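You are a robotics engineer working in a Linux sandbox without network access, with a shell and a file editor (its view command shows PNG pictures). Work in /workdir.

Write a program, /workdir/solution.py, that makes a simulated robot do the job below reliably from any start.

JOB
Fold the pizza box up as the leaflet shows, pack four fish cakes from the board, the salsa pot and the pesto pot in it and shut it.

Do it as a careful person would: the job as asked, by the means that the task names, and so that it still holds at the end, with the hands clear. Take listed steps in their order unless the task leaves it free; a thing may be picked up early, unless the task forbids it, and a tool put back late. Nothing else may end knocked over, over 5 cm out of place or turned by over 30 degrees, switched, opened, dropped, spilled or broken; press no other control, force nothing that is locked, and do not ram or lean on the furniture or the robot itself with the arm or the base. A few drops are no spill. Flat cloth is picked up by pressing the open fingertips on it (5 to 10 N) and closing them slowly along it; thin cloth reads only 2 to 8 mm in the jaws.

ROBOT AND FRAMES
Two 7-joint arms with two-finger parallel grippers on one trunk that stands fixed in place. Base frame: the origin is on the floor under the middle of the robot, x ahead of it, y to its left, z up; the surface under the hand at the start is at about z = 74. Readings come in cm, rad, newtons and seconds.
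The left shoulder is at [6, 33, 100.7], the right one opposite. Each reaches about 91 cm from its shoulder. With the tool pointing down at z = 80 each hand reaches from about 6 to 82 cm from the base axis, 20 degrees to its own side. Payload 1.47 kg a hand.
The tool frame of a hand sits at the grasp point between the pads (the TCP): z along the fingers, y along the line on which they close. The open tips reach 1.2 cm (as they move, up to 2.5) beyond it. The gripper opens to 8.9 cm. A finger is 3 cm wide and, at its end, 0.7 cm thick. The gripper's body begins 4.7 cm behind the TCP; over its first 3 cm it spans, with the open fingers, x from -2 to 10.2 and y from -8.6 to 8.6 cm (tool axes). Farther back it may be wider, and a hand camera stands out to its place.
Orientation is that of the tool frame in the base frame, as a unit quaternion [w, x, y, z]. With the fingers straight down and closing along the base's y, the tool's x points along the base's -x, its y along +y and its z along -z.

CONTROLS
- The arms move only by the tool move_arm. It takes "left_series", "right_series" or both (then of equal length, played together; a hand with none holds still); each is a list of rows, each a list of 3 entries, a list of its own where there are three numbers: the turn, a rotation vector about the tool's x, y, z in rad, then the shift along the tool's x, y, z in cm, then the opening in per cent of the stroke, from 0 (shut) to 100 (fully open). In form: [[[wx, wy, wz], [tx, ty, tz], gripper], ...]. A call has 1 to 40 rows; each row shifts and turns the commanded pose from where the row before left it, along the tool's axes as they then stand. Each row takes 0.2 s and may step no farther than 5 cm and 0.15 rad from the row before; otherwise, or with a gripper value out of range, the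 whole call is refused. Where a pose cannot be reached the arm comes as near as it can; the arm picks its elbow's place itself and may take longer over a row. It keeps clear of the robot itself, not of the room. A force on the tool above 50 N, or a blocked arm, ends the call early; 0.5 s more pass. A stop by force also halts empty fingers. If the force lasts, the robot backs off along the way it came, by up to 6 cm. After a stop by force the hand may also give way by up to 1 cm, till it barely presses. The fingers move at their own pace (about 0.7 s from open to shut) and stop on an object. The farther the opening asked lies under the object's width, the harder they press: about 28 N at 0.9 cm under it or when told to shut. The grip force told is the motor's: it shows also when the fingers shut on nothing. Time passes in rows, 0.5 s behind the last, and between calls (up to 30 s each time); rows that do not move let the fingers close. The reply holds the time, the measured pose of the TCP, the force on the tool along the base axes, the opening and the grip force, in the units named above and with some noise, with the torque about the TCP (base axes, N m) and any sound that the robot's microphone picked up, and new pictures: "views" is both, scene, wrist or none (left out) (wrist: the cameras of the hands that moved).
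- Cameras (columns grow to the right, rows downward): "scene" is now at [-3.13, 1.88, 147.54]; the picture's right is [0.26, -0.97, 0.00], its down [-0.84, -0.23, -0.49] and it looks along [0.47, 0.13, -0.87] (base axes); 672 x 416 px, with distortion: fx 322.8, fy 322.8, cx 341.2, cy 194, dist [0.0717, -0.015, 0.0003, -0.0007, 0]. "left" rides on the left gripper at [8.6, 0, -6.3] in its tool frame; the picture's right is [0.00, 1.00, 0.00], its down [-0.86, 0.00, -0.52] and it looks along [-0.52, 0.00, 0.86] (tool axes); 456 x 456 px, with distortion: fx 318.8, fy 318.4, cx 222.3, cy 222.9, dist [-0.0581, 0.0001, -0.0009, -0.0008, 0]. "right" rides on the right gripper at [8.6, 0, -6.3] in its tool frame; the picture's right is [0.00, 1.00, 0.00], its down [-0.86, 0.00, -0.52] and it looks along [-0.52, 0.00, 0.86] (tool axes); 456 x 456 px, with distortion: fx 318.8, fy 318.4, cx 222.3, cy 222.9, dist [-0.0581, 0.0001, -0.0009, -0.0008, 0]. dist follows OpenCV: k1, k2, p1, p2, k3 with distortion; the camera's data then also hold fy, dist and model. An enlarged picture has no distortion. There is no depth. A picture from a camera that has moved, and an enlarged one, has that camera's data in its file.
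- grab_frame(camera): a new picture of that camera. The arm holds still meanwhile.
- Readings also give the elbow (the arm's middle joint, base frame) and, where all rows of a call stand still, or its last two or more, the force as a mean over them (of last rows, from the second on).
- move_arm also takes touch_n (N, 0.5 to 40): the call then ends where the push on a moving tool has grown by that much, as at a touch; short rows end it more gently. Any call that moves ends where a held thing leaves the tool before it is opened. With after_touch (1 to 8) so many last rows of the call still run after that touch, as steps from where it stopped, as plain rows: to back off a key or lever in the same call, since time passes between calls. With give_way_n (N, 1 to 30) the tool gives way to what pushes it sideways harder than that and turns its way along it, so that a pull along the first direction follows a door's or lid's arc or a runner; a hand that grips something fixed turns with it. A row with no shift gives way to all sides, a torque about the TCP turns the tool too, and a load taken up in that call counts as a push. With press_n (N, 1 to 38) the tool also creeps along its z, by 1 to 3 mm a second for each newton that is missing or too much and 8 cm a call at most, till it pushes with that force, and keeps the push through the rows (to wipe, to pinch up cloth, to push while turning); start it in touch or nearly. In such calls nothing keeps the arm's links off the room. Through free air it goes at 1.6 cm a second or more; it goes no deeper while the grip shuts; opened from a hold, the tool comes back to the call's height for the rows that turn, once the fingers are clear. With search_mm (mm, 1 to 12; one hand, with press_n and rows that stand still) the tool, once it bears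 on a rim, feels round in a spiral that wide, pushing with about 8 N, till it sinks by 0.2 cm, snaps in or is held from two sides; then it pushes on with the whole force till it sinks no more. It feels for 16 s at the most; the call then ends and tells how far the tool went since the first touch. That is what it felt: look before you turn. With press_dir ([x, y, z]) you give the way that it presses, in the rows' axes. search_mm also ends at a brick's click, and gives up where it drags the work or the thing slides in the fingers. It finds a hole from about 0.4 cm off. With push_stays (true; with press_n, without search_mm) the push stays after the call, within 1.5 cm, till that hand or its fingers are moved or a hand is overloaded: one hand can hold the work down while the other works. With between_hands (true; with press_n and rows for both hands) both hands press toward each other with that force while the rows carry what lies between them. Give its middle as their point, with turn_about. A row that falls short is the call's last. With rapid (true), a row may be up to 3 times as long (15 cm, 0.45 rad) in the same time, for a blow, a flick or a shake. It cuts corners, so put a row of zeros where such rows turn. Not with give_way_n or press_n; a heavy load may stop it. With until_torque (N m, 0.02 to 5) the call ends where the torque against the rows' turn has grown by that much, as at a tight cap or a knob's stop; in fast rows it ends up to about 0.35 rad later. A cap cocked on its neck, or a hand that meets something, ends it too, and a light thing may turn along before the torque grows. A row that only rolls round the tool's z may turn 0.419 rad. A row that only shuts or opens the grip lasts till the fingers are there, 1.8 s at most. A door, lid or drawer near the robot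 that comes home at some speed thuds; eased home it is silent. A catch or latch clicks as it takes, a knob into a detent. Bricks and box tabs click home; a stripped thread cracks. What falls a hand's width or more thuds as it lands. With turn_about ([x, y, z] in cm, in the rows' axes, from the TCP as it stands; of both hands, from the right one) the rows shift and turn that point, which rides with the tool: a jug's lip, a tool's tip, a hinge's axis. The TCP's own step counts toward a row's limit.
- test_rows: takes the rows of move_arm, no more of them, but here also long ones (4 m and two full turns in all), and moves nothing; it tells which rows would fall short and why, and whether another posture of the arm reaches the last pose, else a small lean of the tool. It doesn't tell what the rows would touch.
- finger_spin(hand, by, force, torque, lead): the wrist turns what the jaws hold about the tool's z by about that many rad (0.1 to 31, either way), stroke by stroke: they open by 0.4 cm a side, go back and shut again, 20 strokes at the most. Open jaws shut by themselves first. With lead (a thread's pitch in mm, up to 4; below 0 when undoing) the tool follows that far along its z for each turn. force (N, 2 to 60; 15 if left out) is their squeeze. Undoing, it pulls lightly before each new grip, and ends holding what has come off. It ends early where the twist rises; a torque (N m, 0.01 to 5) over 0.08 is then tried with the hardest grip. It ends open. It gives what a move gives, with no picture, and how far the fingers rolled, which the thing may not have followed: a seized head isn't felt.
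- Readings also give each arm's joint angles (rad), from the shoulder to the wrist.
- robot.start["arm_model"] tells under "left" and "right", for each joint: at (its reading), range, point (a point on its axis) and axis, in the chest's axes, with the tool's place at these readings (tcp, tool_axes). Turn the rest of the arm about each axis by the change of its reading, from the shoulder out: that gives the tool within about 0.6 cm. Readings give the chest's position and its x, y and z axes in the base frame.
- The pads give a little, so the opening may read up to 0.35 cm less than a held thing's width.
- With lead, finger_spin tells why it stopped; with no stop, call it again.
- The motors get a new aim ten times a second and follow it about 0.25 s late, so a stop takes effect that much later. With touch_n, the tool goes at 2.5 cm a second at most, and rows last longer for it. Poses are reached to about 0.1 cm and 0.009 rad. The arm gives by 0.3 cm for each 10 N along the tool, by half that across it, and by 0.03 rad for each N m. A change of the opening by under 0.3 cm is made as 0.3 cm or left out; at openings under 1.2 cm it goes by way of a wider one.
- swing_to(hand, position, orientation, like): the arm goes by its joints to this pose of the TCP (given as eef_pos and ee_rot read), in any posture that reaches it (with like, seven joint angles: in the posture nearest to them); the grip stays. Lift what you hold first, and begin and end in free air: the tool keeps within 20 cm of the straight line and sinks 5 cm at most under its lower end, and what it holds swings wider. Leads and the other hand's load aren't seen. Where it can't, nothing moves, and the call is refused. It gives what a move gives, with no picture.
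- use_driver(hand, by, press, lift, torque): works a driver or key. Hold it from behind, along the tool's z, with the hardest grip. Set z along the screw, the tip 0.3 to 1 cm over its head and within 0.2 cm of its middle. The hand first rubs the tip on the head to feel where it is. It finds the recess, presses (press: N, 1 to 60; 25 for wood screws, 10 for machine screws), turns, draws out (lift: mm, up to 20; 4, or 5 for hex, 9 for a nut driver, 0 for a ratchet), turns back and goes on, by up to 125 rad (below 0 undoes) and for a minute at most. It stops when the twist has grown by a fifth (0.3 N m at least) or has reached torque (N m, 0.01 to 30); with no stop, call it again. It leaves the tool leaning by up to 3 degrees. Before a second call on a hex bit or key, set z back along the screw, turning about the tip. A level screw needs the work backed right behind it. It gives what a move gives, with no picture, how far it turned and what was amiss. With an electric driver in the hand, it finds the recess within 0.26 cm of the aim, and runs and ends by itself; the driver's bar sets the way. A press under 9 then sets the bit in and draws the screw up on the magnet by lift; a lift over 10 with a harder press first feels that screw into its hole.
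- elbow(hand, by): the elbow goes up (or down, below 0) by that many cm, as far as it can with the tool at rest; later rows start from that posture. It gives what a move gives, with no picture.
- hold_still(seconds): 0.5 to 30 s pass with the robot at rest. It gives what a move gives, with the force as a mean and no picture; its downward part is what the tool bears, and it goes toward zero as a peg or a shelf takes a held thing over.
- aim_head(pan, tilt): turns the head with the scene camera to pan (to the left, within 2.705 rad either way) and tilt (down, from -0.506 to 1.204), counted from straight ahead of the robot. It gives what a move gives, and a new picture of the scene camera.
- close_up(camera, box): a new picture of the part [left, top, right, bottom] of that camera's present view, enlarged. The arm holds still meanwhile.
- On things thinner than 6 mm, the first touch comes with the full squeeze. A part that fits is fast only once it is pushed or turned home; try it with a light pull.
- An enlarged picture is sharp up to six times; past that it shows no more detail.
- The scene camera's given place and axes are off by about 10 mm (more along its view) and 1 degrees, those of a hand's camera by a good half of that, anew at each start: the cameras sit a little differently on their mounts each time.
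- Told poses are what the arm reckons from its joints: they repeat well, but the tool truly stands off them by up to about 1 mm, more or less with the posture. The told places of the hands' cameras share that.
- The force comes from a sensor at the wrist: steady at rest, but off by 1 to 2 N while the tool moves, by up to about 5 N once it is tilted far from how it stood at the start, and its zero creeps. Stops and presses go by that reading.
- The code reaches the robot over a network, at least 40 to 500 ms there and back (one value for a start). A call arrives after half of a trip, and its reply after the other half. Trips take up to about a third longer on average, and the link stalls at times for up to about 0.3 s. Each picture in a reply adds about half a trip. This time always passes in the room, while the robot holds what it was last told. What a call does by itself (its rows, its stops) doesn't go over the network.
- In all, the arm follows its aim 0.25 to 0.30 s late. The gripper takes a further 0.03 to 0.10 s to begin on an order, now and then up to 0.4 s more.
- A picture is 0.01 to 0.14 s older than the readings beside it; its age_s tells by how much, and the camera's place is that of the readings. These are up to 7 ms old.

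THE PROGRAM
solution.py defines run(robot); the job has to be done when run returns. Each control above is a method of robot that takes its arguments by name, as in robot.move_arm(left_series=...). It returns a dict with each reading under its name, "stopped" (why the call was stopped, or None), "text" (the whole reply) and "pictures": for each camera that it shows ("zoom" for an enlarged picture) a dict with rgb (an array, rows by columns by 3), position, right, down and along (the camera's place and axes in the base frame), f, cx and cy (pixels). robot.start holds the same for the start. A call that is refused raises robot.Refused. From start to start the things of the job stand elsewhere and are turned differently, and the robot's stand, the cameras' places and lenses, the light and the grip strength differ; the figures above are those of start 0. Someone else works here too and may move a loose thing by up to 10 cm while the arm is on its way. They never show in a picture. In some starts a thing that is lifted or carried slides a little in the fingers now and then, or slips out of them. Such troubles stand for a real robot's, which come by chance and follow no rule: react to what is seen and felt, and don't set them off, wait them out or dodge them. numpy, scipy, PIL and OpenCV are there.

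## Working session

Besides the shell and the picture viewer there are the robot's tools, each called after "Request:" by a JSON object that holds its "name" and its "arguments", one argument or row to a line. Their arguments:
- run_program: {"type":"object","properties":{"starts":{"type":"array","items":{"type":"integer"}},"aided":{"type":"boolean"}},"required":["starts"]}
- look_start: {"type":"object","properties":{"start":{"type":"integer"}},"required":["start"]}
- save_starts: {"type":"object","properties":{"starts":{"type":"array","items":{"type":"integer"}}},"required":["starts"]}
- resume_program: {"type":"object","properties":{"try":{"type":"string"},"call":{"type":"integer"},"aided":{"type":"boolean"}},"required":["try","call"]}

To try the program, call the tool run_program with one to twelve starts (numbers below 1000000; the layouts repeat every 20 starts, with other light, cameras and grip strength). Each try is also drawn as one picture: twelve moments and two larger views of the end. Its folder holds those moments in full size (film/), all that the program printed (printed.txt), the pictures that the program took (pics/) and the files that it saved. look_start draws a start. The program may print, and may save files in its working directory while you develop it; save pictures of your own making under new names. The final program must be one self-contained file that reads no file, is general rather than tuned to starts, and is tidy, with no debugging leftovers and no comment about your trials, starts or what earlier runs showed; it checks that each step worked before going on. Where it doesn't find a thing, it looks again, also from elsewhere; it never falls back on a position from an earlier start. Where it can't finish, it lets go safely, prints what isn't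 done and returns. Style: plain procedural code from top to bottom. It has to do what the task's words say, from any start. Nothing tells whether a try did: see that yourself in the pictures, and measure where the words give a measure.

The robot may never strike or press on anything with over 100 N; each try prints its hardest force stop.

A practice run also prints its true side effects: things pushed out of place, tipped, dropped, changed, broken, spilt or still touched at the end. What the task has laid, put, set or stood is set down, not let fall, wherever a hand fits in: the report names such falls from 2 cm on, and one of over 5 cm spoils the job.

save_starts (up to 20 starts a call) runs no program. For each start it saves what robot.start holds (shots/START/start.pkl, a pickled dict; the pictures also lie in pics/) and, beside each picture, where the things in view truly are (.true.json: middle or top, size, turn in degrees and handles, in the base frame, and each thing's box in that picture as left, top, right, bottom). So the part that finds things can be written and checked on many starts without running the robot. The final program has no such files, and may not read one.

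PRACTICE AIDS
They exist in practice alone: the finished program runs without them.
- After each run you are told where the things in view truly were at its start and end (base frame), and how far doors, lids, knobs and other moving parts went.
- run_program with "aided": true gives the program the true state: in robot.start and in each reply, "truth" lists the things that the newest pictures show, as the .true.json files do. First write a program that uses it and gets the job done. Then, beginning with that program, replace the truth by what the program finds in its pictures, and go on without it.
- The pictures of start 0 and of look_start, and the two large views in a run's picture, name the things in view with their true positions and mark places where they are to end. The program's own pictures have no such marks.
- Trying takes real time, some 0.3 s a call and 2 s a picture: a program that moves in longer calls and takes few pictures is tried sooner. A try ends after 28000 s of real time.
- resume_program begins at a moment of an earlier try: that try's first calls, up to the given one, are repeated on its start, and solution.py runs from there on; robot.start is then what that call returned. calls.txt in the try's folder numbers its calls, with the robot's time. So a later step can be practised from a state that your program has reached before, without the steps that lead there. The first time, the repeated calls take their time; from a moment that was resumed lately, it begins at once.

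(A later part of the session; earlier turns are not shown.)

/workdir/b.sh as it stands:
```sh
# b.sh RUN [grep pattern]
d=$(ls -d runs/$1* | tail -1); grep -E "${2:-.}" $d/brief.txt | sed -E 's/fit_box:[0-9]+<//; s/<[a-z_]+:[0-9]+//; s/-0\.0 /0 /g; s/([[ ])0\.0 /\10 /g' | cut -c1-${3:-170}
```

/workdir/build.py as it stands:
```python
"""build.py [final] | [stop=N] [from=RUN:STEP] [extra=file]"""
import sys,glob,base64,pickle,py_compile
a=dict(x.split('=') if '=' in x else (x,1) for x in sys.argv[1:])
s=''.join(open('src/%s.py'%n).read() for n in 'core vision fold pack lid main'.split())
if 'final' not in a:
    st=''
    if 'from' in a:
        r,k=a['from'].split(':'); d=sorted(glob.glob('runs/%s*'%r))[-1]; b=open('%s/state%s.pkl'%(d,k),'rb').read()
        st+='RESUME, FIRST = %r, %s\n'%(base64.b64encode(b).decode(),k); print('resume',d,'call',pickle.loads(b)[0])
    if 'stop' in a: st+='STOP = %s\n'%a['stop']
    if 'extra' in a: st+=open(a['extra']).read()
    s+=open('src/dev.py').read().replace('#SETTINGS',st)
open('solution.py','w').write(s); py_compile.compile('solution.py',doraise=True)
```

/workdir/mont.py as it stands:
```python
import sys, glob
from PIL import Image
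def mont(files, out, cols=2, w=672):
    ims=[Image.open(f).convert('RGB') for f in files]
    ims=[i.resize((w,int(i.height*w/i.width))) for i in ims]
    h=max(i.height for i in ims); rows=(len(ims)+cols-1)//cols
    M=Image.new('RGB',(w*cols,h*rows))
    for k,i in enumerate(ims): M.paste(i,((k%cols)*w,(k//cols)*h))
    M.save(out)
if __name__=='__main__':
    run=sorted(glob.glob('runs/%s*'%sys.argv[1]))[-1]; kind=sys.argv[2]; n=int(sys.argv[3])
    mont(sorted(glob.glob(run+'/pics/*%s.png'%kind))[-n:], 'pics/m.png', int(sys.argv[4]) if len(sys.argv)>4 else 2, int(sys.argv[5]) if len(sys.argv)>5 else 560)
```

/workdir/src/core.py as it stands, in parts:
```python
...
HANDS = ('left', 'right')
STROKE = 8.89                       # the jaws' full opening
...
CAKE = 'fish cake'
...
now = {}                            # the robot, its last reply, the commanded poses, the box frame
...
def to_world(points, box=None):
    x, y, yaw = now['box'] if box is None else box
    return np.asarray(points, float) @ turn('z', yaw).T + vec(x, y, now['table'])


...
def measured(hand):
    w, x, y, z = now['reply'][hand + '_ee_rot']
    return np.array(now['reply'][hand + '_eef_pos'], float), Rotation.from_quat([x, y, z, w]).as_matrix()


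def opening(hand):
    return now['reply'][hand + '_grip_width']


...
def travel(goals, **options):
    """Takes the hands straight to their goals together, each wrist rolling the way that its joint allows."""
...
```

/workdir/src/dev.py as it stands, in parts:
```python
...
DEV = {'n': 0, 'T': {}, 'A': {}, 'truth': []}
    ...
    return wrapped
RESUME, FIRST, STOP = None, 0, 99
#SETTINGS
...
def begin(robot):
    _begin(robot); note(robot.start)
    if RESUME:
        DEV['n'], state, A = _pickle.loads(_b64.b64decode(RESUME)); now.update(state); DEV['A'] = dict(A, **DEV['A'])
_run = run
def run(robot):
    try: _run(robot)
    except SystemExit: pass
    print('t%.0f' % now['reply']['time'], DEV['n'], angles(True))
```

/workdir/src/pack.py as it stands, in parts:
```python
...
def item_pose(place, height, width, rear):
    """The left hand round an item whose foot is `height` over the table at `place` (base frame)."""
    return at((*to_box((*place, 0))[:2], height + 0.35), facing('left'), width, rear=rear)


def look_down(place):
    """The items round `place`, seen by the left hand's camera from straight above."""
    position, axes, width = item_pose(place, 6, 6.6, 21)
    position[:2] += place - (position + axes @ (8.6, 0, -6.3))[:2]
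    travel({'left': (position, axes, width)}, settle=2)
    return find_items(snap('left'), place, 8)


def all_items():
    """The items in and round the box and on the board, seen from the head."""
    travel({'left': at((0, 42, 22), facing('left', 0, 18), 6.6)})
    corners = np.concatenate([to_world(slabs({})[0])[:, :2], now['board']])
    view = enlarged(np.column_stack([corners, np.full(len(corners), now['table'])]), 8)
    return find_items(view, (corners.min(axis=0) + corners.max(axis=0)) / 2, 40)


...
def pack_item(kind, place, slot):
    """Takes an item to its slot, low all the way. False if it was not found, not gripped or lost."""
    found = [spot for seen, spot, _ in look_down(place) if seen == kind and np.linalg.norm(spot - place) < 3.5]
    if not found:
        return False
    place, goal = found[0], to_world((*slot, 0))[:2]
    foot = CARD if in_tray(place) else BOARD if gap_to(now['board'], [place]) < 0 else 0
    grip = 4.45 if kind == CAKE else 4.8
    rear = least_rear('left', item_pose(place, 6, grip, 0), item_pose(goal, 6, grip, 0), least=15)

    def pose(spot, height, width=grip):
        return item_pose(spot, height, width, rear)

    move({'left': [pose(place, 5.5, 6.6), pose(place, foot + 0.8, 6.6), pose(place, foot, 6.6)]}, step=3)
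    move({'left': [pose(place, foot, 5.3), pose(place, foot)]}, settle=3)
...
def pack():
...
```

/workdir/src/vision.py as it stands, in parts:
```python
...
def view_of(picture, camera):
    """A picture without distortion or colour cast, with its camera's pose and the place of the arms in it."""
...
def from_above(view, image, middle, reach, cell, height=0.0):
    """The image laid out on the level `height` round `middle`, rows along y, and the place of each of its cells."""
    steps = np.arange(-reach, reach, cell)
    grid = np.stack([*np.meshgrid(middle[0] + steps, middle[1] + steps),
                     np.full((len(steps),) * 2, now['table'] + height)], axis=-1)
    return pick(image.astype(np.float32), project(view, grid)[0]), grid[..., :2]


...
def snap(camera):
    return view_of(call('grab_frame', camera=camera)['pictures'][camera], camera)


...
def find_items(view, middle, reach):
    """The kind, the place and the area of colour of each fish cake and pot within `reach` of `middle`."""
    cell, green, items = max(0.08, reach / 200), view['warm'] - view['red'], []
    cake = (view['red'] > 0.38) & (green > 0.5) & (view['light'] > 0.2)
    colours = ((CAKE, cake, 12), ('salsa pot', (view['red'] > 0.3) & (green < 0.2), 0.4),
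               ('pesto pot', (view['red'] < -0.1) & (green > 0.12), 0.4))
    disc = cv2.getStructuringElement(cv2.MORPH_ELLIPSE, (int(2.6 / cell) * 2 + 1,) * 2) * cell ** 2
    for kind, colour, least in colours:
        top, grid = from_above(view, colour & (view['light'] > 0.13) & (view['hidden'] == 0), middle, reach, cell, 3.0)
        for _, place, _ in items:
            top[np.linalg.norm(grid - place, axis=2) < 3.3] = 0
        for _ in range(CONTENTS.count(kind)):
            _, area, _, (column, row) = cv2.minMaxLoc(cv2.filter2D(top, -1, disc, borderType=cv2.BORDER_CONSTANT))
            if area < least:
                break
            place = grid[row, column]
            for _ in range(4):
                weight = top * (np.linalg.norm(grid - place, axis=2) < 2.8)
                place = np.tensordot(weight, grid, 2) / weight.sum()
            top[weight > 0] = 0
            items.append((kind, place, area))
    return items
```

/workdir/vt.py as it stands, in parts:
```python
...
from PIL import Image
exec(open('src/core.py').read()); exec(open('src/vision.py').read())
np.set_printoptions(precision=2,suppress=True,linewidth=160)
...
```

Request:
{"name": "resume_program", "arguments": {
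  "try": "062_start0",
  "call": 138,
  "aided": true
}}

```text
start 0: the program ran to its end; ended at 530 s after 136 calls; force stops 0; side effects: none; picture: runs/063_start0/film.png
truly, at the start (base frame, cm): pizza box middle [36.3, -8.8, 74.1], turned -178.0 degrees; fish cake middle [44.7, 29.6, 76.2], turned 169.0 degrees; pizza box inside top [36.3, -9.0, 74.3], turned -178.0 degrees; fish cake middle [34.0, 35.1, 76.2], turned 19.0 degrees; fish cake middle [36.8, 26.9, 76.2], turned 119.0 degrees; fish cake middle [41.9, 37.8, 76.2], turned 69.0 degrees; salsa pot middle [39.7, 18.4, 76.5], turned -161.0 degrees; pesto pot middle [47.6, 21.1, 76.5], turned -141.0 degrees; pizza box left front ear middle [47.8, 3.9, 74.1], turned to -0.0 degrees (shut 90.0, open 0.0); pizza box left side middle [48.3, -8.4, 74.1], turned to 0.0 degrees (shut 90.0, open 0.0); pizza box front wall middle [35.8, 3.2, 74.1], turned to -0.0 degrees (shut 90.0, open 0.0); pizza box wall top middle [35.7, 6.0, 74.1], turned to -0.0 degrees (shut 90.0, open 0.0); pizza box inner wall middle [35.6, 8.7, 74.1], turned to 0.0 degrees (shut 90.0, open 0.0); pizza box left back ear middle [48.8, -20.4, 74.1], turned to 0.0 degrees (shut 90.0, open 0.0); pizza box back wall middle [36.8, -20.9, 74.1], turned to -0.0 degrees (shut 90.0, open 0.0); board middle [40.8, 28.1, 74.6], turned -161.0 degrees
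truly, at the end (base frame, cm): pizza box middle [37.1, -5.9, 74.1], turned 179.0 degrees; fish cake middle [40.6, -6.1, 75.3], turned 118.0 degrees; pizza box inside top [37.1, -6.0, 74.3], turned 179.0 degrees; fish cake middle [33.1, -6.1, 75.3], turned 169.0 degrees; fish cake middle [40.6, -0.8, 75.3], turned 19.0 degrees; fish cake middle [33.1, -0.6, 75.3], turned 69.0 degrees; salsa pot middle [40.5, -11.5, 75.6], turned -161.0 degrees; pesto pot middle [33.1, -11.4, 75.6], turned -141.0 degrees; pizza box lid flap middle [36.7, -34.1, 89.7], turned to 57.5 degrees (shut 90.0, open 0.0); pizza box left lid wing middle [46.0, -26.1, 84.1], turned to 90.0 degrees (shut 90.0, open 0.0); pizza box lid middle [36.8, -26.8, 82.4], turned to -0.6 degrees (shut 90.0, open 0.0); board middle [40.8, 28.1, 74.6], turned -161.0 degrees; pizza box right lid wing middle [27.8, -25.9, 84.1], turned to 96.0 degrees (shut 90.0, open 0.0); pizza box left back ear middle [44.0, -15.4, 76.6], turned to 87.5 degrees (shut 90.0, open 0.0); pizza box back wall middle [36.9, -17.5, 75.6], turned to 36.5 degrees (shut 90.0, open 0.0); pizza box right back ear middle [30.1, -15.1, 76.5], turned to 90.9 degrees (shut 90.0, open 0.0)
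truly, parts that move: pizza box left front ear turns from 90 (shut) to 0 (open) degrees: -0 at the start, -27.9 to 151.8 on the way, 89.6 at the end; pizza box left side turns from 90 (shut) to 0 (open) degrees: 0 at the start, 0 to 146.7 on the way, 89 at the end; pizza box front wall turns from 90 (shut) to 0 (open) degrees: -0 at the start, -0 to 91.3 on the way, 89.5 at the end; pizza box wall top turns from 90 (shut) to 0 (open) degrees: -0 at the start, -0 to 96.3 on the way, 82.2 at the end; pizza box inner wall turns from 90 (shut) to 0 (open) degrees: 0 at the start, -1.6 to 109.5 on the way, 96.8 at the end; pizza box left back ear turns from 90 (shut) to 0 (open) degrees: 0 at the start, -27.9 to 152 on the way, 87.5 at the end; pizza box back wall turns from 90 (shut) to 0 (open) degrees: -0 at the start, -0 to 37.3 on the way, 36.5 at the end; pizza box lid flap turns from 90 (shut) to 0 (open) degrees: 0.1 at the start, 0 to 100.3 on the way, 57.5 at the end
FAILED at 271 pack box[0.07 0.05 -0.26] bw=36 fw=90 iw=97 lbe=88 lf=58 lfe=90 llw=90 ls=89 rbe=91 rfe=90 rlw=96 rs=92 wt=82
Stopped: not everything is in the box. Not done: pack the box; shut the box
t530 274 bw=36 fw=90 iw=97 lbe=88 lf=58 lfe=90 llw=90 ls=89 rbe=91 rfe=90 rlw=96 rs=92 wt=82
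```

```bash
cd /workdir && sh b.sh 063 . 260 | grep -v -E 'bear:215' | sed -n '1,64p' | cut -c1-150 | grep -v -E 'fold_panel:73[4-6]|press_down'; sh b.sh 063 'items|fit|!' 280 | tail -32
```

```text
== step 7 fold_wings_and_flap call 138
139 t276 fold_wings_and_flap:989 L[-10.2 -6.1 18.9] F[-0.4 0.4 -0.1] w4.0 g0.1 bw=36 fw=90 iw=97 lbe=88 lfe=90 ls=89 rbe=92 rfe=90 rs=92 wt=82
   fit 140 look:536 [36.9 -6.0 -0.3] share 0.98/93 box[0.07 -1.85 0.30] tilt36 fbe=83(0/0) nbe=83(0/0) f=37(2/2)
141 t279 fold_panel:732 L[-11.3 -24.0 8.3] F[-0.2 0.5 0.0] w6.3 g0.0 
  ! hands 0.8 apart in call 146 fold_panel:740
146 t288 fold_panel:740 L[-8.9 -24.1 2.5] F[-10.9 1.4 -0.1] w6.5 g5.5 rlw=35
147 t290 fold_panel:743 L[-11.0 -24.0 1.7] F[-0.1 0.2 0.4] w6.3 g0.1 rlw=13
148 t294 fold_panel:746 L[-9.1 -24.0 2.3] F[-5.9 0.5 -2.6] w6.4 g2.4 rlw=34
149 t296 fold_panel:754 L[-8.2 -24.2 3.3] F[-5.6 0.5 1.4] w3.0 g2.7 rlw=78
  ! hands 0.1 apart in call 150 fold_panel:759
150 t298 fold_panel:759 L[-5.2 -24.3 2.0] F[-2.2 -1.0 5.2] w2.6 g0.4 rlw=150
  ! hands -0.3 apart in call 151 fold_panel:761
151 t300 fold_panel:761 L[-5.0 -24.2 1.5] F[-1.6 -2.9 5.0] w2.6 g0.4 rlw=160
  ! hands -0.3 apart in call 152 fold_panel:761
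152 t302 fold_panel:761 L[-5.0 -24.0 1.5] F[-1.4 -2.7 4.6] w2.6 g0.4 
153 t307 fold_panel:762 L[-5.0 -24.0 1.4] F[-1.4 -2.6 4.5] w2.6 g0.7 R[2.8 -24.1 0.7] F[-3.5 0.7 33.0] w0.0 g22.9 rlw=162
154 t309 fold_panel:764 L[-11.0 -24.0 8.3] F[0.2 0.4 0.0] w6.3 g0.1 rlw=96
   fit 156 look:536 [37.1 -6.0 -0.4] share 0.98/103 box[0.06 -1.85 0.37] tilt36 fbe=83(0/0) nbe=83(0/0) f=36(0/0) nw=103(24/24)
   fit 162 look:536 [37.2 -6.1 -0.5] share 1.00/87 box[0.03 -1.84 0.48] tilt36 fbe=83(0/0) nbe=83(0/0) f=35(0/0) nw=101(24/24)
163 t321 rise:263 R[2.1 -24.0 7.9] F[-0.1 -1.0 0.1] w0.0 g23.2 
164 t322 fold_panel:732 R[11.1 -23.5 8.2] F[-0.3 -0.6 0.0] w6.3 g0.0 
168 t330 fold_panel:740 R[8.3 -23.5 2.6] F[-0.6 -0.6 -0.1] w6.3 g0.1 llw=10
169 t331 fold_panel:743 R[10.9 -23.5 1.6] F[-0.5 -0.8 0.1] w6.3 g0.1 
173 t339 fold_panel:740 R[8.5 -23.5 2.8] F[6.4 -1.0 -0.1] w6.4 g3.9 llw=53
174 t340 fold_panel:743 R[10.7 -23.5 1.7] F[-0.5 -0.8 -0.1] w6.3 g0.0 llw=24
175 t343 fold_panel:746 R[8.4 -23.5 2.4] F[3.3 -1.3 -2.9] w6.4 g1.5 llw=51
176 t345 fold_panel:754 R[7.8 -23.5 3.0] F[5.3 -0.9 -3.9] w3.1 g2.6 llw=91
177 t348 fold_panel:759 R[5.4 -23.5 1.7] F[5.0 -1.0 3.2] w2.6 g2.4 llw=154
178 t350 fold_panel:761 R[5.0 -23.5 1.5] F[3.6 -0.1 3.2] w2.6 g1.9 llw=162
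179 t352 fold_panel:761 R[5.0 -23.5 1.4] F[3.4 -0.1 3.1] w2.6 g1.5 
180 t356 fold_panel:762 L[-3.1 -22.1 1.0] F[0 0.6 31.2] w0.0 g22.7 R[4.9 -23.5 1.4] F[3.1 -0.2 2.9] w2.6 g1.1 
181 t358 fold_panel:764 R[10.8 -23.5 8.1] F[-0.4 -0.7 0.2] w6.3 g0.0 llw=97
182 t360 fold_wings_and_flap:995 R[10.7 -33.5 9.1] F[-0.4 -0.8 0.2] w6.3 g0.1 
183 t364 fold_panel:732 R[-1.0 -34.7 8.1] F[-0.4 -0.9 -0.4] w6.3 g0.1 
186 t371 fold_panel:740 R[-0.9 -32.5 2.8] F[-0.9 -12.0 4.3] w6.5 g6.5 lf=40
187 t372 fold_panel:743 R[-1.0 -34.4 1.6] F[-0.4 -0.7 0.4] w6.3 g0.0 lf=16
188 t375 fold_panel:746 R[-1.0 -32.3 2.5] F[-1.1 -7.1 1.1] w6.4 g3.5 lf=45
189 t377 fold_panel:754 R[-0.9 -31.3 3.0] F[0.2 -5.0 -1.7] w3.0 g2.1 lf=92
190 t379 fold_panel:759 R[-1.0 -31.2 3.0] F[0.2 -5.0 -1.4] w2.6 g1.8 lf=98
191 t382 fold_panel:761 R[-1.0 -31.1 3.1] F[-0.2 -4.5 -1.5] w2.6 g1.6 lf=100
192 t384 fold_panel:761 R[-1.0 -31.1 3.3] F[-0.3 -3.4 -1.2] w2.6 g1.8 
193 t388 fold_panel:762 L[-3.1 -22.1 1.0] F[0 0.9 31.5] w0.0 g22.5 R[-1.0 -31.1 3.3] F[-0.4 -3.4 -1.1] w2.6 g1.5 
194 t390 fold_panel:764 R[-1.0 -34.4 8.1] F[-0.3 -1.1 0.3] w6.3 g0.1 lf=58
   fit 195 look:536 [37.2 -6.1 -0.5] share 0.99/93 box[0.03 -1.77 0.50] tilt36 fbe=83(0/0) nbe=83(0/0) f=34(0/0) nw=100(23/23) fw=98(13/13) f=60(19/19
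196 t394 set_tray_down:975 R[9.0 -23.4 8.6] F[-0.5 -0.8 0.1] w4.0 g0.1 
197 t395 set_tray_down:976 R[9.1 -21.5 1.8] F[-0.5 -0.8 0.2] w0.8 g0.1 
198 t396 set_tray_down:977 R[9.2 -21.5 1.8] F[2.5 0.2 0.2] w0.3 g25.1 llw=91
199 t399 set_tray_down:978 L[-3.4 -9.0 18.2] F[-0.1 0 0.1] w0.0 g22.4 
200 t401 set_tray_down:979 L[0 17.9 21.9] F[-0.3 0.5 0.0] w0.0 g22.3 
201 t405 set_tray_down:980 R[9.0 -17.7 8.9] F[-0.2 -1.0 0.8] w0.3 g25.0 
202 t407 set_tray_down:981 R[9.0 -17.7 8.8] F[-0.2 -0.5 0.2] w3.5 g0.1 
203 t408 set_tray_down:982 R[9.0 -14.4 16.1] F[-0.6 -0.7 -0.3] w3.5 g0.1 
204 t410 set_tray_down:983 R[9.0 -29.5 24.1] F[-0.5 -0.8 0.1] w3.5 g0.0 
== done 7 t410 [37.2 -6.1 -0.5] box[-0.09 0.23 -0.50] bw=36 fw=90 iw=97 lbe=88 lf=58 lfe=90 llw=90 ls=89 rbe=91 rfe=90 rlw=96 rs=92 wt=82
   fit 195 look:536 [37.2 -6.1 -0.5] share 0.99/93 box[0.03 -1.77 0.50] tilt36 fbe=83(0/0) nbe=83(0/0) f=34(0/0) nw=100(23/23) fw=98(13/13) f=60(19/19)
   fit 205 look:536 [37.0 -5.9 -0.8] share 1.00/209 box[0.06 0.03 -0.24] fbe=88(4/4) nbe=83(0/0) nw=101(24/24) fw=92(28/28) f=60(30/30) bw=36(11/11)
206 t412 all_items:878 L[-0.1 42.0 21.8] F[0 0.4 -0.2] w6.6 g0.0 
   items 207 f[3.8 43.1] a20.4 e[-0.46 -0.65] f[-4.0 40.4] a20.2 e[-0.43 -0.62] f[6.7 35.2] a20.1 e[-0.52 -0.46] f[-1.2 32.4] a20.1 e[-0.50 -0.45] s[1.4 23.8] a4.5 e[-0.94 -0.54] p[7.9 25.8] a1.2 e[-2.34 -1.36]
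   fit 208 look:536 [37.0 -6.0 -0.7] share 1.00/209 box[0.07 0.05 -0.26] fbe=88(4/4) nbe=83(0/0) nw=100(24/24) fw=92(28/28) f=60(30/30) bw=36(11/11)
   items 210 s[2.4 24.5] a2.0 e[0.05 0.07]
   items 217 p[10.4 27.2] a1.2 e[0.20 0.06]
   items 224 f[-0.7 32.8] a17.9 e[-0.08 -0.04]
   items 231 f[7.2 35.6] a17.9 e[-0.03 0.00]
   items 238 f[-3.6 40.9] a17.9 e[-0.06 -0.08]
   items 245 f[4.3 43.7] a18.0 e[0.01 -0.07]
251 t516 all_items:878 L[-0.2 42.1 22.0] F[-0.2 0.3 0.4] w6.5 g0.0 
   items 252 f[2.5 -0.1] a21.9 e[-1.04 0.04] f[-4.7 -0.2] a21.5 e[-0.80 0.06] f[-4.8 5.2] a21.4 e[-0.77 -0.05] f[2.4 5.1] a21.4 e[-1.06 -0.12] s[3.5 -5.6] a2.1 e[-0.06 -0.06]
   fit 253 look:536 [37.0 -6.0 -0.7] share 1.00/209 box[0.07 0.05 -0.26] fbe=88(4/4) nbe=83(0/0) nw=101(24/24) fw=92(28/28) f=60(30/30) bw=36(11/11)
254 t518 all_items:878 L[-0.2 42.1 22.0] F[-0.2 0.2 0.2] w6.5 g0.0 
   items 255 f[2.5 -0.1] a21.9 e[-1.05 0.05] f[2.5 5.1] a21.5 e[-1.06 -0.12] f[-4.7 -0.2] a21.4 e[-0.80 0.05] f[-4.8 5.2] a21.3 e[-0.75 -0.07] s[3.5 -5.6] a2.1 e[-0.09 -0.07]
   fit 256 look:536 [37.0 -6.0 -0.7] share 1.00/209 box[0.07 0.05 -0.26] fbe=88(4/4) nbe=83(0/0) nw=100(24/24) fw=92(28/28) f=60(30/30) bw=36(11/11)
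257 t520 all_items:878 L[-0.2 42.1 22.0] F[-0.2 0.4 0.2] w6.5 g0.0 
   items 258 f[2.5 -0.1] a21.9 e[-1.05 0.05] f[-4.7 -0.1] a21.5 e[-0.80 0.06] f[2.4 5.1] a21.5 e[-1.06 -0.12] f[-4.8 5.2] a21.4 e[-0.76 -0.06] s[3.5 -5.6] a2.1 e[-0.08 -0.06]
   fit 259 look:536 [37.0 -5.9 -0.7] share 1.00/209 box[0.07 0.05 -0.26] fbe=88(4/4) nbe=83(0/0) nw=100(24/24) fw=92(28/28) f=60(30/30) bw=36(11/11)
260 t521 all_items:878 L[-0.2 42.1 22.0] F[-0.3 0.4 0.3] w6.5 g0.1 
   items 261 f[2.5 -0.1] a21.9 e[-1.05 0.06] f[2.4 5.1] a21.5 e[-1.06 -0.12] f[-4.7 -0.2] a21.4 e[-0.80 0.06] f[-4.8 5.2] a21.4 e[-0.77 -0.06] s[3.5 -5.6] a2.1 e[-0.09 -0.06]
   fit 262 look:536 [37.0 -6.0 -0.7] share 1.00/209 box[0.07 0.05 -0.27] fbe=88(4/4) nbe=83(0/0) nw=100(24/24) fw=92(28/28) f=60(30/30) bw=36(11/11)
263 t523 all_items:878 L[-0.2 42.1 22.0] F[-0.3 0.1 0.1] w6.5 g0.1 
   items 264 f[2.5 -0.1] a21.9 e[-1.03 0.05] f[-4.8 5.2] a21.5 e[-0.77 -0.05] f[2.4 5.1] a21.5 e[-1.06 -0.11] f[-4.7 -0.2] a21.5 e[-0.80 0.06] s[3.5 -5.6] a2.1 e[-0.09 -0.06]
   fit 265 look:536 [37.0 -6.0 -0.7] share 1.00/209 box[0.07 0.05 -0.26] fbe=88(4/4) nbe=83(0/0) nw=100(24/24) fw=92(28/28) f=60(30/30) bw=36(11/11)
266 t524 all_items:878 L[-0.2 42.1 22.0] F[-0.2 0.4 0.2] w6.5 g0.1 
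   items 267 f[2.5 -0.1] a21.9 e[-1.05 0.05] f[2.4 5.1] a21.5 e[-1.06 -0.12] f[-4.8 5.2] a21.4 e[-0.77 -0.07] f[-4.7 -0.2] a21.4 e[-0.79 0.06] s[3.5 -5.6] a2.1 e[-0.09 -0.06]
   fit 268 look:536 [37.0 -6.0 -0.7] share 1.00/209 box[0.07 0.05 -0.26] fbe=88(4/4) nbe=83(0/0) nw=101(24/24) fw=92(28/28) f=60(30/30) bw=36(11/11)
269 t526 all_items:878 L[-0.2 42.1 22.0] F[-0.2 0.2 0.2] w6.5 g0.1 
   items 270 f[2.5 -0.1] a21.9 e[-1.04 0.05] f[-4.7 -0.2] a21.5 e[-0.80 0.06] f[2.4 5.1] a21.4 e[-1.06 -0.12] f[-4.8 5.2] a21.4 e[-0.76 -0.07] s[3.5 -5.6] a2.1 e[-0.08 -0.06]
   fit 271 look:536 [37.0 -6.0 -0.7] share 1.00/209 box[0.07 0.05 -0.26] fbe=88(4/4) nbe=83(0/0) nw=100(24/24) fw=92(28/28) f=60(30/30) bw=36(11/11)
```

```bash
cd /workdir && ls runs/063_start0/pics | tail -32 | tr '\n' ' '; python3 - <<'E'
import glob
from mont import mont
p=sorted(glob.glob('runs/063_start0/pics/*.png'))
z=[f for f in p if 'zoom' in f]; l=[f for f in p if 'left' in f]
print(z[5],z[-3],l[-6:])
mont([z[5],z[-3],l[-6],l[-5]],'pics/m.png',2,620)
E
```

```text
291_left.json 291_left.png 299_zoom.json 299_zoom.png 300_zoom.json 300_zoom.png 302_zoom.json 302_zoom.png 303_zoom.json 303_zoom.png 305_zoom.json 305_zoom.png 306_zoom.json 306_zoom.png 308_zoom.json 308_zoom.png 309_zoom.json 309_zoom.png 311_zoom.json 311_zoom.png 312_zoom.json 312_zoom.png 314_zoom.json 314_zoom.png 315_zoom.json 315_zoom.png 317_zoom.json 317_zoom.png 318_zoom.json 318_zoom.png 319_zoom.json 319_zoom.png runs/063_start0/pics/250_zoom.png runs/063_start0/pics/317_zoom.png ['runs/063_start0/pics/253_left.png', 'runs/063_start0/pics/261_left.png', 'runs/063_start0/pics/268_left.png', 'runs/063_start0/pics/276_left.png', 'runs/063_start0/pics/284_left.png', 'runs/063_start0/pics/291_left.png']
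```

View /workdir/pics/m.png

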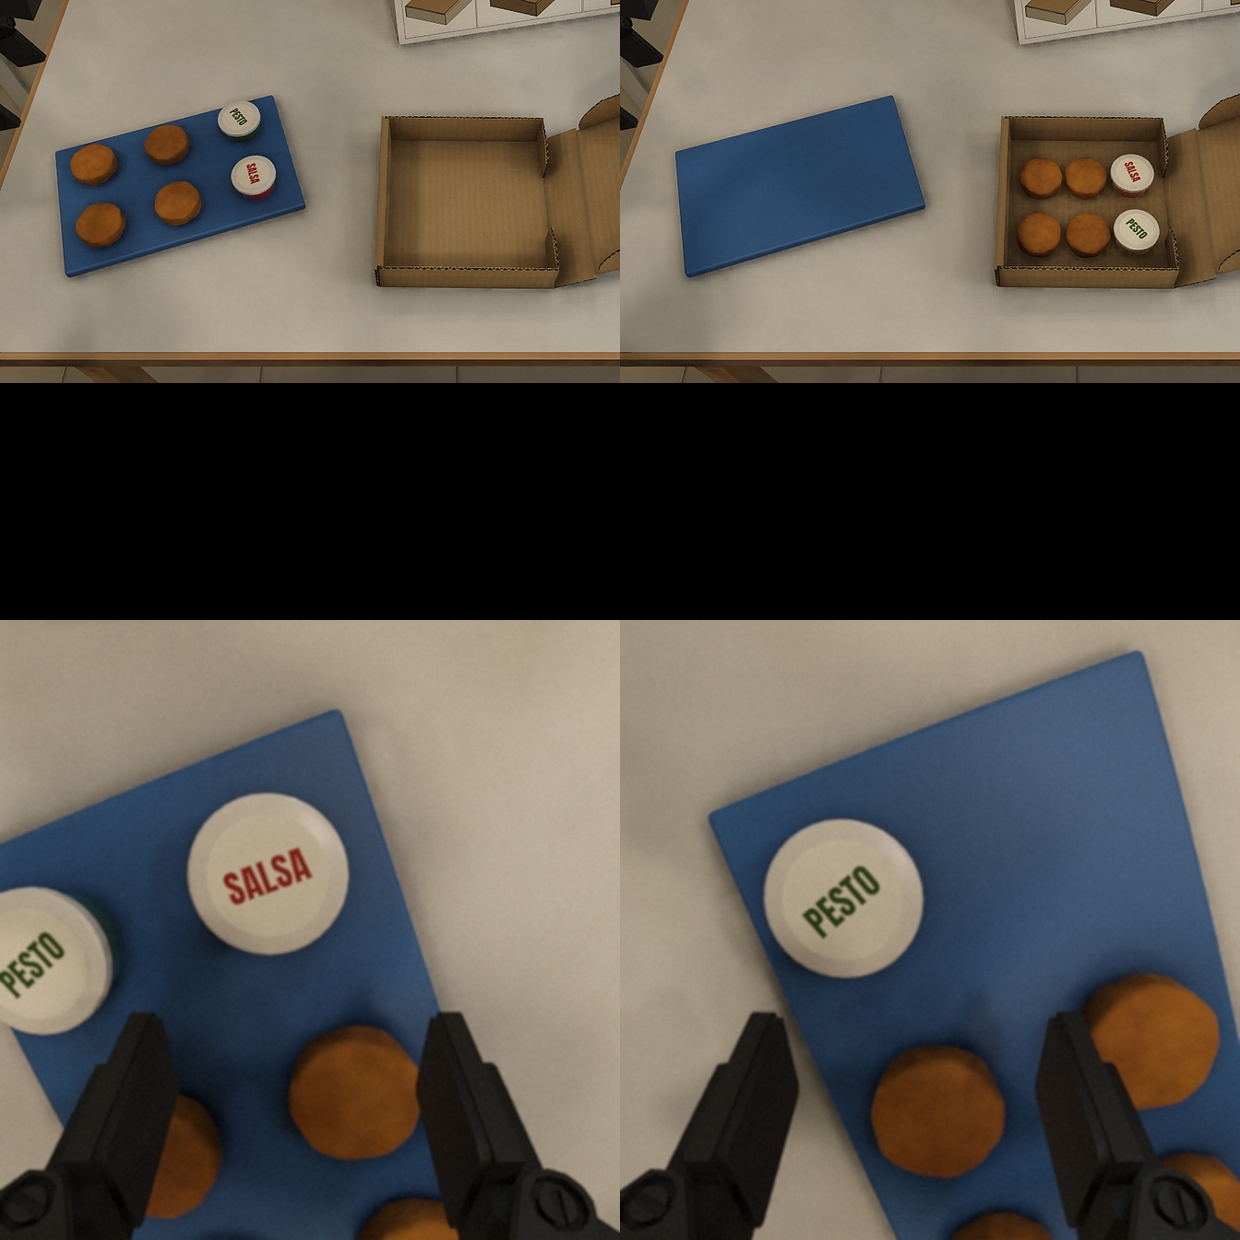

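```bash
cd /workdir && cat > off.py <<'E'
"""offline helpers: load a saved picture as a view"""
import json, glob, pickle, numpy as np
from PIL import Image
exec(''.join(open('src/%s.py'%n).read() for n in 'core vision fold pack lid'.split()))
def arm_mask(view): return np.zeros(view['warm'].shape,np.float32)
def load_state(run,k):
    d=sorted(glob.glob('runs/%s*'%run))[-1]; n,st,A=pickle.load(open('%s/state%d.pkl'%(d,k),'rb')); now.update(st); return d
def load(f):
    j=json.load(open(f[:-4]+'.json')); j['rgb']=np.array(Image.open(f).convert('RGB'))
    cam=f[:-4].split('_')[-1]; cam='scene' if cam=='zoom' else cam
    if cam!='scene':
        A=np.array([j['right'],j['down'],j['along']]).T; T=np.array([[0,1,0],[-.857,0,-.515],[-.515,0,.857]]).T
        globals()['measured']=lambda h:(None,A@T.T)
    return view_of(j,cam)
E
python3 - <<'E'
import glob,json,collections
c=collections.Counter()
for f in glob.glob('shots/*/pics/*scene*.true.json'):
    t=json.load(open(f)); t=t if isinstance(t,list) else t.get('things',t)
    c[tuple(sorted(x['name'] for x in t if 'pizza' not in x['name']))]+=1
for k,v in c.items(): print(v,k)
exec(open('off.py').read())
d=load_state('063',8); v=load(d+'/pics/317_zoom.png'); print(v['size'], v['matrix'][0,0])
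for name,p in (('pesto',(33.1,-11.4)),('salsa',(40.5,-11.5)),('table',(30,10)),('cake',(33.1,-6.1)),('floor',(44,-3))):
    o=[from_above(v,v[k],p,1.5,.1,3.0)[0] for k in ('red','warm','light')]
    print(name,*[np.percentile(x,(3,15,50,85,97)).round(2) for x in (o[0],o[1]-o[0],o[2])])
E
```

```text
1 ('board', 'box leaflet', 'fish cake', 'fish cake', 'fish cake', 'fish cake', 'pesto pot', 'salsa pot')
7 ('fish cake', 'fish cake', 'fish cake', 'fish cake', 'pesto pot', 'salsa pot')
12 ('board', 'fish cake', 'fish cake', 'fish cake', 'fish cake', 'pesto pot', 'salsa pot')
(672, 416) 769.4
pesto [-0.1  -0.06  0.02  0.03  0.03] [0.05 0.05 0.07 0.23 0.33] [0.59 0.7  1.11 1.13 1.14]
salsa [0.02 0.03 0.05 0.44 0.63] [0.06 0.06 0.07 0.12 0.17] [0.82 0.9  1.1  1.12 1.13]
table [0.02 0.02 0.03 0.03 0.03] [0.02 0.03 0.03 0.04 0.04] [0.9  0.91 0.92 0.94 0.95]
cake [0.48 0.49 0.51 0.52 0.54] [0.79 0.82 0.87 0.97 0.99] [0.71 0.72 0.75 0.77 0.79]
floor [0.22 0.23 0.24 0.28 0.3 ] [0.35 0.37 0.4  0.42 0.44] [0.35 0.39 0.55 0.59 0.6 ]
```

```bash
cd /workdir && python3 - <<'E'
s=open('src/vision.py').read()
s=s.replace("""    cake = (view['red'] > 0.38) & (green > 0.5) & (view['light'] > 0.2)
    colours = ((CAKE, cake, 12), ('salsa pot', (view['red'] > 0.3) & (green < 0.2), 0.4),
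               ('pesto pot', (view['red'] < -0.1) & (green > 0.12), 0.4))
""","""    colours = ((CAKE, (view['red'] > 0.38) & (green > 0.5) & (view['light'] > 0.2), 2.3, 12),
               ('salsa pot', (view['red'] > 0.3) & (green < 0.2), 3.2, 0.4),
               ('pesto pot', (view['red'] < 0) & (green > 0.1) & (green - 3 * view['red'] > 0.28), 3.2, 0.4))
""")
s=s.replace("for kind, colour, least in colours:","for kind, colour, height, least in colours:").replace("middle, reach, cell, 3.0)","middle, reach, cell, height)")
open('src/vision.py','w').write(s)
s=open('src/pack.py').read()
a=s.index("def look_down("); b=s.index("def all_items(")
s=s[:a]+'''def look_down(kind, place):
    """Where the item near `place` is, seen by the left hand's camera from straight above it; None if it is gone."""
    for attempt in range(3):
        position, axes, width = item_pose(place, 6, 6.6, 21)
        position[:2] += place - (position + axes @ (8.6, 0, -6.3))[:2]
        travel({'left': (position, axes, width)}, settle=2)
        spots = [spot for seen, spot, _ in find_items(snap('left'), place, 8) if seen == kind]
        spot = min(spots, key=lambda spot: np.linalg.norm(spot - place), default=None)
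        if spot is None or np.linalg.norm(spot - place) < 1.3:
            return spot
        place = spot


'''+s[b:]
s=s.replace("""    found = [spot for seen, spot, _ in look_down(place) if seen == kind and np.linalg.norm(spot - place) < 3.5]
    if not found:
        return False
    place, goal = found[0], to_world((*slot, 0))[:2]
""","""    place, goal = look_down(kind, place), to_world((*slot, 0))[:2]
    if place is None:
        return False
""")
open('src/pack.py','w').write(s)
s=open('src/dev.py').read()
s=s.replace("RESUME, FIRST, STOP = None, 0, 99","RESUME, FIRST, STOP, AT = None, 0, 99, None")
s=s.replace("DEV['A'] = dict(A, **DEV['A'])\n","DEV['A'] = dict(A, **DEV['A'])\n        if AT:\n            DEV['n'] = AT\n            for h in HANDS: now[h] = (*measured(h), min(opening(h), STROKE))\n")
open('src/dev.py','w').write(s)
s=open('build.py').read()
s=s.replace("    if 'stop' in a:","    if 'at' in a: st+='AT = %s\\n'%a['at']\n    if 'stop' in a:")
open('build.py','w').write(s)
exec(open('off.py').read())
d=load_state('063',8)
for f in ('250','317'):
    v=load(d+'/pics/%s_zoom.png'%f); print([(k[0],p.round(1),round(a,1)) for k,p,a in find_items(v,(40,10),40)])
E
python3 build.py from=063:8 at=251
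```

```text
[('f', array([33.9, 34.8]), 20.6), ('f', array([44.6, 29.4]), 20.5), ('f', array([41.9, 37.5]), 20.4), ('f', array([36.7, 26.7]), 20.3), ('s', array([38.6, 17.8]), 4.4), ('p', array([47. , 20.6]), 3.1)]
[('f', array([40. , -6.1]), 22.0), ('f', array([40. , -0.9]), 21.6), ('f', array([32.7, -0.7]), 21.5), ('f', array([32.6, -6.1]), 21.5), ('s', array([ 40.3, -11.5]), 2.1), ('p', array([ 32.9, -11.5]), 2.1)]
resume runs/063_start0 call 204
```

Request:
{"name": "resume_program", "arguments": {
  "try": "063_start0",
  "call": 251,
  "aided": true
}}

```text
start 0: the program ran to its end; ended at 569 s after 25 calls; force stops 0; side effects: none; picture: runs/064_start0/film.png
truly, at the start (base frame, cm): pizza box middle [36.3, -8.8, 74.1], turned -178.0 degrees; fish cake middle [44.7, 29.6, 76.2], turned 169.0 degrees; pizza box inside top [36.3, -9.0, 74.3], turned -178.0 degrees; fish cake middle [34.0, 35.1, 76.2], turned 19.0 degrees; fish cake middle [36.8, 26.9, 76.2], turned 119.0 degrees; fish cake middle [41.9, 37.8, 76.2], turned 69.0 degrees; salsa pot middle [39.7, 18.4, 76.5], turned -161.0 degrees; pesto pot middle [47.6, 21.1, 76.5], turned -141.0 degrees; pizza box left front ear middle [47.8, 3.9, 74.1], turned to -0.0 degrees (shut 90.0, open 0.0); pizza box left side middle [48.3, -8.4, 74.1], turned to 0.0 degrees (shut 90.0, open 0.0); pizza box front wall middle [35.8, 3.2, 74.1], turned to -0.0 degrees (shut 90.0, open 0.0); pizza box wall top middle [35.7, 6.0, 74.1], turned to -0.0 degrees (shut 90.0, open 0.0); pizza box inner wall middle [35.6, 8.7, 74.1], turned to 0.0 degrees (shut 90.0, open 0.0); pizza box left back ear middle [48.8, -20.4, 74.1], turned to 0.0 degrees (shut 90.0, open 0.0); pizza box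 back wall middle [36.8, -20.9, 74.1], turned to -0.0 degrees (shut 90.0, open 0.0); board middle [40.8, 28.1, 74.6], turned -161.0 degrees
truly, at the end (base frame, cm): pizza box middle [37.1, -5.8, 74.1], turned 179.0 degrees; pizza box wall top middle [37.3, 3.6, 79.0], turned to 82.2 degrees (shut 90.0, open 0.0); pizza box front wall middle [37.3, 3.9, 76.6], turned to 89.5 degrees (shut 90.0, open 0.0); pizza box inner wall middle [37.2, 3.2, 76.7], turned to 96.8 degrees (shut 90.0, open 0.0); pizza box lid flap middle [37.2, 2.8, 76.9], turned to 86.9 degrees (shut 90.0, open 0.0); pizza box back wall middle [37.0, -15.5, 76.6], turned to 87.4 degrees (shut 90.0, open 0.0); pizza box left back ear middle [44.0, -15.2, 76.6], turned to 89.5 degrees (shut 90.0, open 0.0); pizza box right back ear middle [30.1, -15.0, 76.5], turned to 89.5 degrees (shut 90.0, open 0.0); board middle [40.8, 28.1, 74.6], turned -161.0 degrees; pizza box lid middle [37.1, -6.5, 78.9], turned to 92.8 degrees (shut 90.0, open 0.0); pizza box right lid wing middle [28.1, -6.0, 77.0], turned to 95.2 degrees (shut 90.0, open 0.0); pizza box left lid wing middle [46.3, -6.3, 77.0], turned to 90.0 degrees (shut 90.0, open 0.0); pizza box right side middle [27.5, -5.6, 76.6], turned to 91.5 degrees (shut 90.0, open 0.0); pizza box left side middle [46.8, -5.9, 76.6], turned to 89.2 degrees (shut 90.0, open 0.0); box leaflet middle [75.6, -16.7, 87.3], turned -79.0 degrees
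truly, parts that move: pizza box left front ear turns from 90 (shut) to 0 (open) degrees: -0 at the start, -0 to -0 on the way, -0 at the end; pizza box left side turns from 90 (shut) to 0 (open) degrees: 0 at the start, 0 to 89.2 on the way, 89.2 at the end; pizza box front wall turns from 90 (shut) to 0 (open) degrees: -0 at the start, -0 to 89.5 on the way, 89.5 at the end; pizza box wall top turns from 90 (shut) to 0 (open) degrees: -0 at the start, -0 to 82.2 on the way, 82.2 at the end; pizza box inner wall turns from 90 (shut) to 0 (open) degrees: 0 at the start, 0 to 96.8 on the way, 96.8 at the end; pizza box left back ear turns from 90 (shut) to 0 (open) degrees: 0 at the start, 0 to 90 on the way, 89.5 at the end; pizza box back wall turns from 90 (shut) to 0 (open) degrees: -0 at the start, -0 to 90.5 on the way, 87.4 at the end; pizza box lid turns from 90 (shut) to 0 (open) degrees: 0 at the start, -0.6 to 92.8 on the way, 92.8 at the end
  ! 268 shut_lid:1045 stopped in row 6 (right hand): the held thing left the tool; the commanded pose is now the measured one
The box is folded, packed and shut.
t569 276 bw=87 fw=90 iw=97 l=93 lbe=90 lf=87 lfe=90 llw=90 ls=89 rbe=90 rfe=90 rlw=95 rs=92 wt=82
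```

```bash
cd /workdir && sh b.sh 064 . 200 | tail -27; python3 mont.py 064 zoom 1 1 672; cp -r src old/src_b
```

```text
   items 254 f[2.9 -0.1] a21.9 e[-0.64 -0.01] f[-4.4 5.2] a21.7 e[-0.44 -0.05] f[2.9 5.1] a21.6 e[-0.65 -0.11] f[-4.4 -0.2] a21.4 e[-0.48 0.01] s[3.3 -5.5] a2.0 e[-0.20 -0.01] p[-4.0 -5.6] a2.1 e[-0.1
   fit 255 look:536 [37.0 -6.0 -0.7] share 1.00/209 box[0.07 0.05 -0.26] fbe=88(4/4) nbe=83(0/0) nw=100(24/24) fw=92(28/28) f=60(30/30) bw=36(11/11)
== done 8 t518 [37.0 -6.0 -0.7] box[0.07 0.05 -0.26] bw=36 fw=90 iw=97 lbe=88 lf=58 lfe=90 llw=90 ls=89 rbe=91 rfe=90 rlw=96 rs=92 wt=82
== step 9 shut_lid call 255
256 t523 shut_lid:1031 L[0.1 16.1 11.8] F[0.3 0.4 0.3] w0.0 g22.7 R[0 -42.0 24.0] F[-0.5 -0.7 0.3] w0.0 g22.9 
   fit 257 look:536 [37.0 -5.9 -0.7] share 1.00/209 box[0.06 0.04 -0.26] fbe=88(4/4) nbe=83(0/0) nw=100(24/24) fw=92(28/28) f=60(30/30) bw=36(11/11)
258 t525 shut_lid:1033 L[0 14.0 9.8] F[0 0.2 0.2] w0.0 g23.0 R[0 -42.0 14.0] F[-0.2 -1.0 0.4] w0.0 g23.1 
259 t526 shut_lid:1034 L[0.1 10.4 3.9] F[0.1 0.2 0.2] w0.0 g22.6 R[0.1 -38.0 3.2] F[0.2 -0.7 0.5] w0.0 g22.6 
260 t528 shut_lid:1035 R[0.1 -23.0 3.2] F[-0.8 -1.0 0.7] w0.0 g22.9 
261 t532 shut_lid:1036 R[0.1 -10.3 12.2] F[-0.2 -1.4 0.4] w0.0 g22.5 bw=86 l=4
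262 t538 shut_lid:1037 R[0.1 -3.0 7.9] F[-0.6 -1.5 1.6] w0.0 g22.6 bw=90 l=66
263 t541 shut_lid:1039 R[0.1 -6.4 5.6] F[-0.7 -0.7 1.6] w8.3 g0.8 lbe=90
264 t543 shut_lid:1041 L[0.1 10.7 12.0] F[0 0.3 0.6] w0.0 g22.3 
265 t546 shut_lid:1042 L[0.1 7.6 9.2] F[-0.7 4.8 1.4] w0.0 g22.4 bw=85 l=73 lf=105
266 t549 shut_lid:1043 L[0.1 8.1 5.8] F[-0.6 4.5 2.8] w0.0 g22.1 l=82 lf=107
267 t551 shut_lid:1044 R[0.1 -6.0 5.1] F[-2.0 -6.3 2.4] w8.5 g4.5 bw=87
268 t553 shut_lid:1045 L[0 9.9 6.3] F[-0.1 0.1 0.2] w0.0 g22.6 lf=92
  ! 268 shut_lid:1045 stopped in row 6 (right hand): the held thing left the tool; the commanded pose is now the measured one
269 t554 shut_lid:1045 L[0.1 9.9 6.4] F[0.1 0.4 0.2] w0.0 g22.5 
270 t555 shut_lid:1046 L[0 5.9 7.6] F[0.4 -0.3 1.3] w0.0 g22.9 l=86
271 t558 shut_lid:1047 L[0 6.1 5.3] F[0.1 0.2 0.4] w0.0 g22.8 l=93 lf=87
272 t564 shut_lid:1048 L[0 6.1 5.3] F[0.1 0.2 0.2] w0.0 g23.0 R[0.1 -5.9 5.1] F[-0.5 -0.6 0.2] w8.3 g0.0 
273 t566 shut_lid:1049 R[0.1 -10.0 13.0] F[-0.4 -0.8 0.3] w8.3 g0.2 
274 t567 shut_lid:1050 L[0 6.1 7.0] F[0.1 0 0.2] w0.0 g22.9 
275 t569 shut_lid:1051 L[0 20.0 18.1] F[0.2 0.1 -0.4] w0.0 g22.3 R[-0.1 -22.0 19.0] F[-0.4 -0.9 0.0] w8.3 g0.0 
   fit 276 look:536 [37.1 -5.9 -1.0] share 1.00/121 box[0.05 0.05 -0.05] fbe=90(0/0) nbe=90(0/0) nw=90(0/0) fw=90(0/0) f=90(0/0) bw=88(33/33) l=91(3/3)
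== done 9 t569 [37.1 -5.9 -1.0] box[0.05 0.05 -0.05] bw=87 fw=90 iw=97 l=93 lbe=90 lf=87 lfe=90 llw=90 ls=89 rbe=90 rfe=90 rlw=95 rs=92 wt=82
```

View /workdir/pics/m.png

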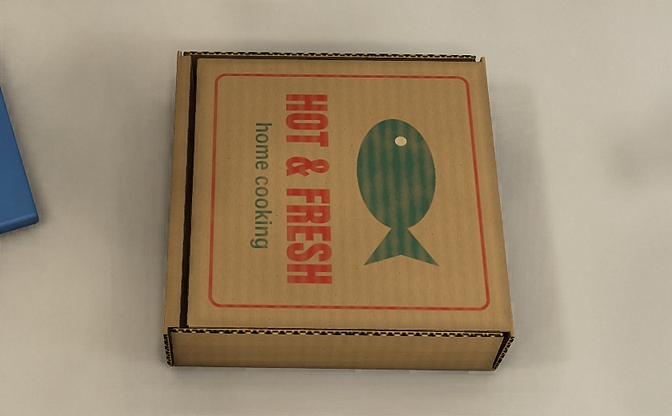

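```bash
cd /workdir; python3 build.py
```

```text
(no output)
```

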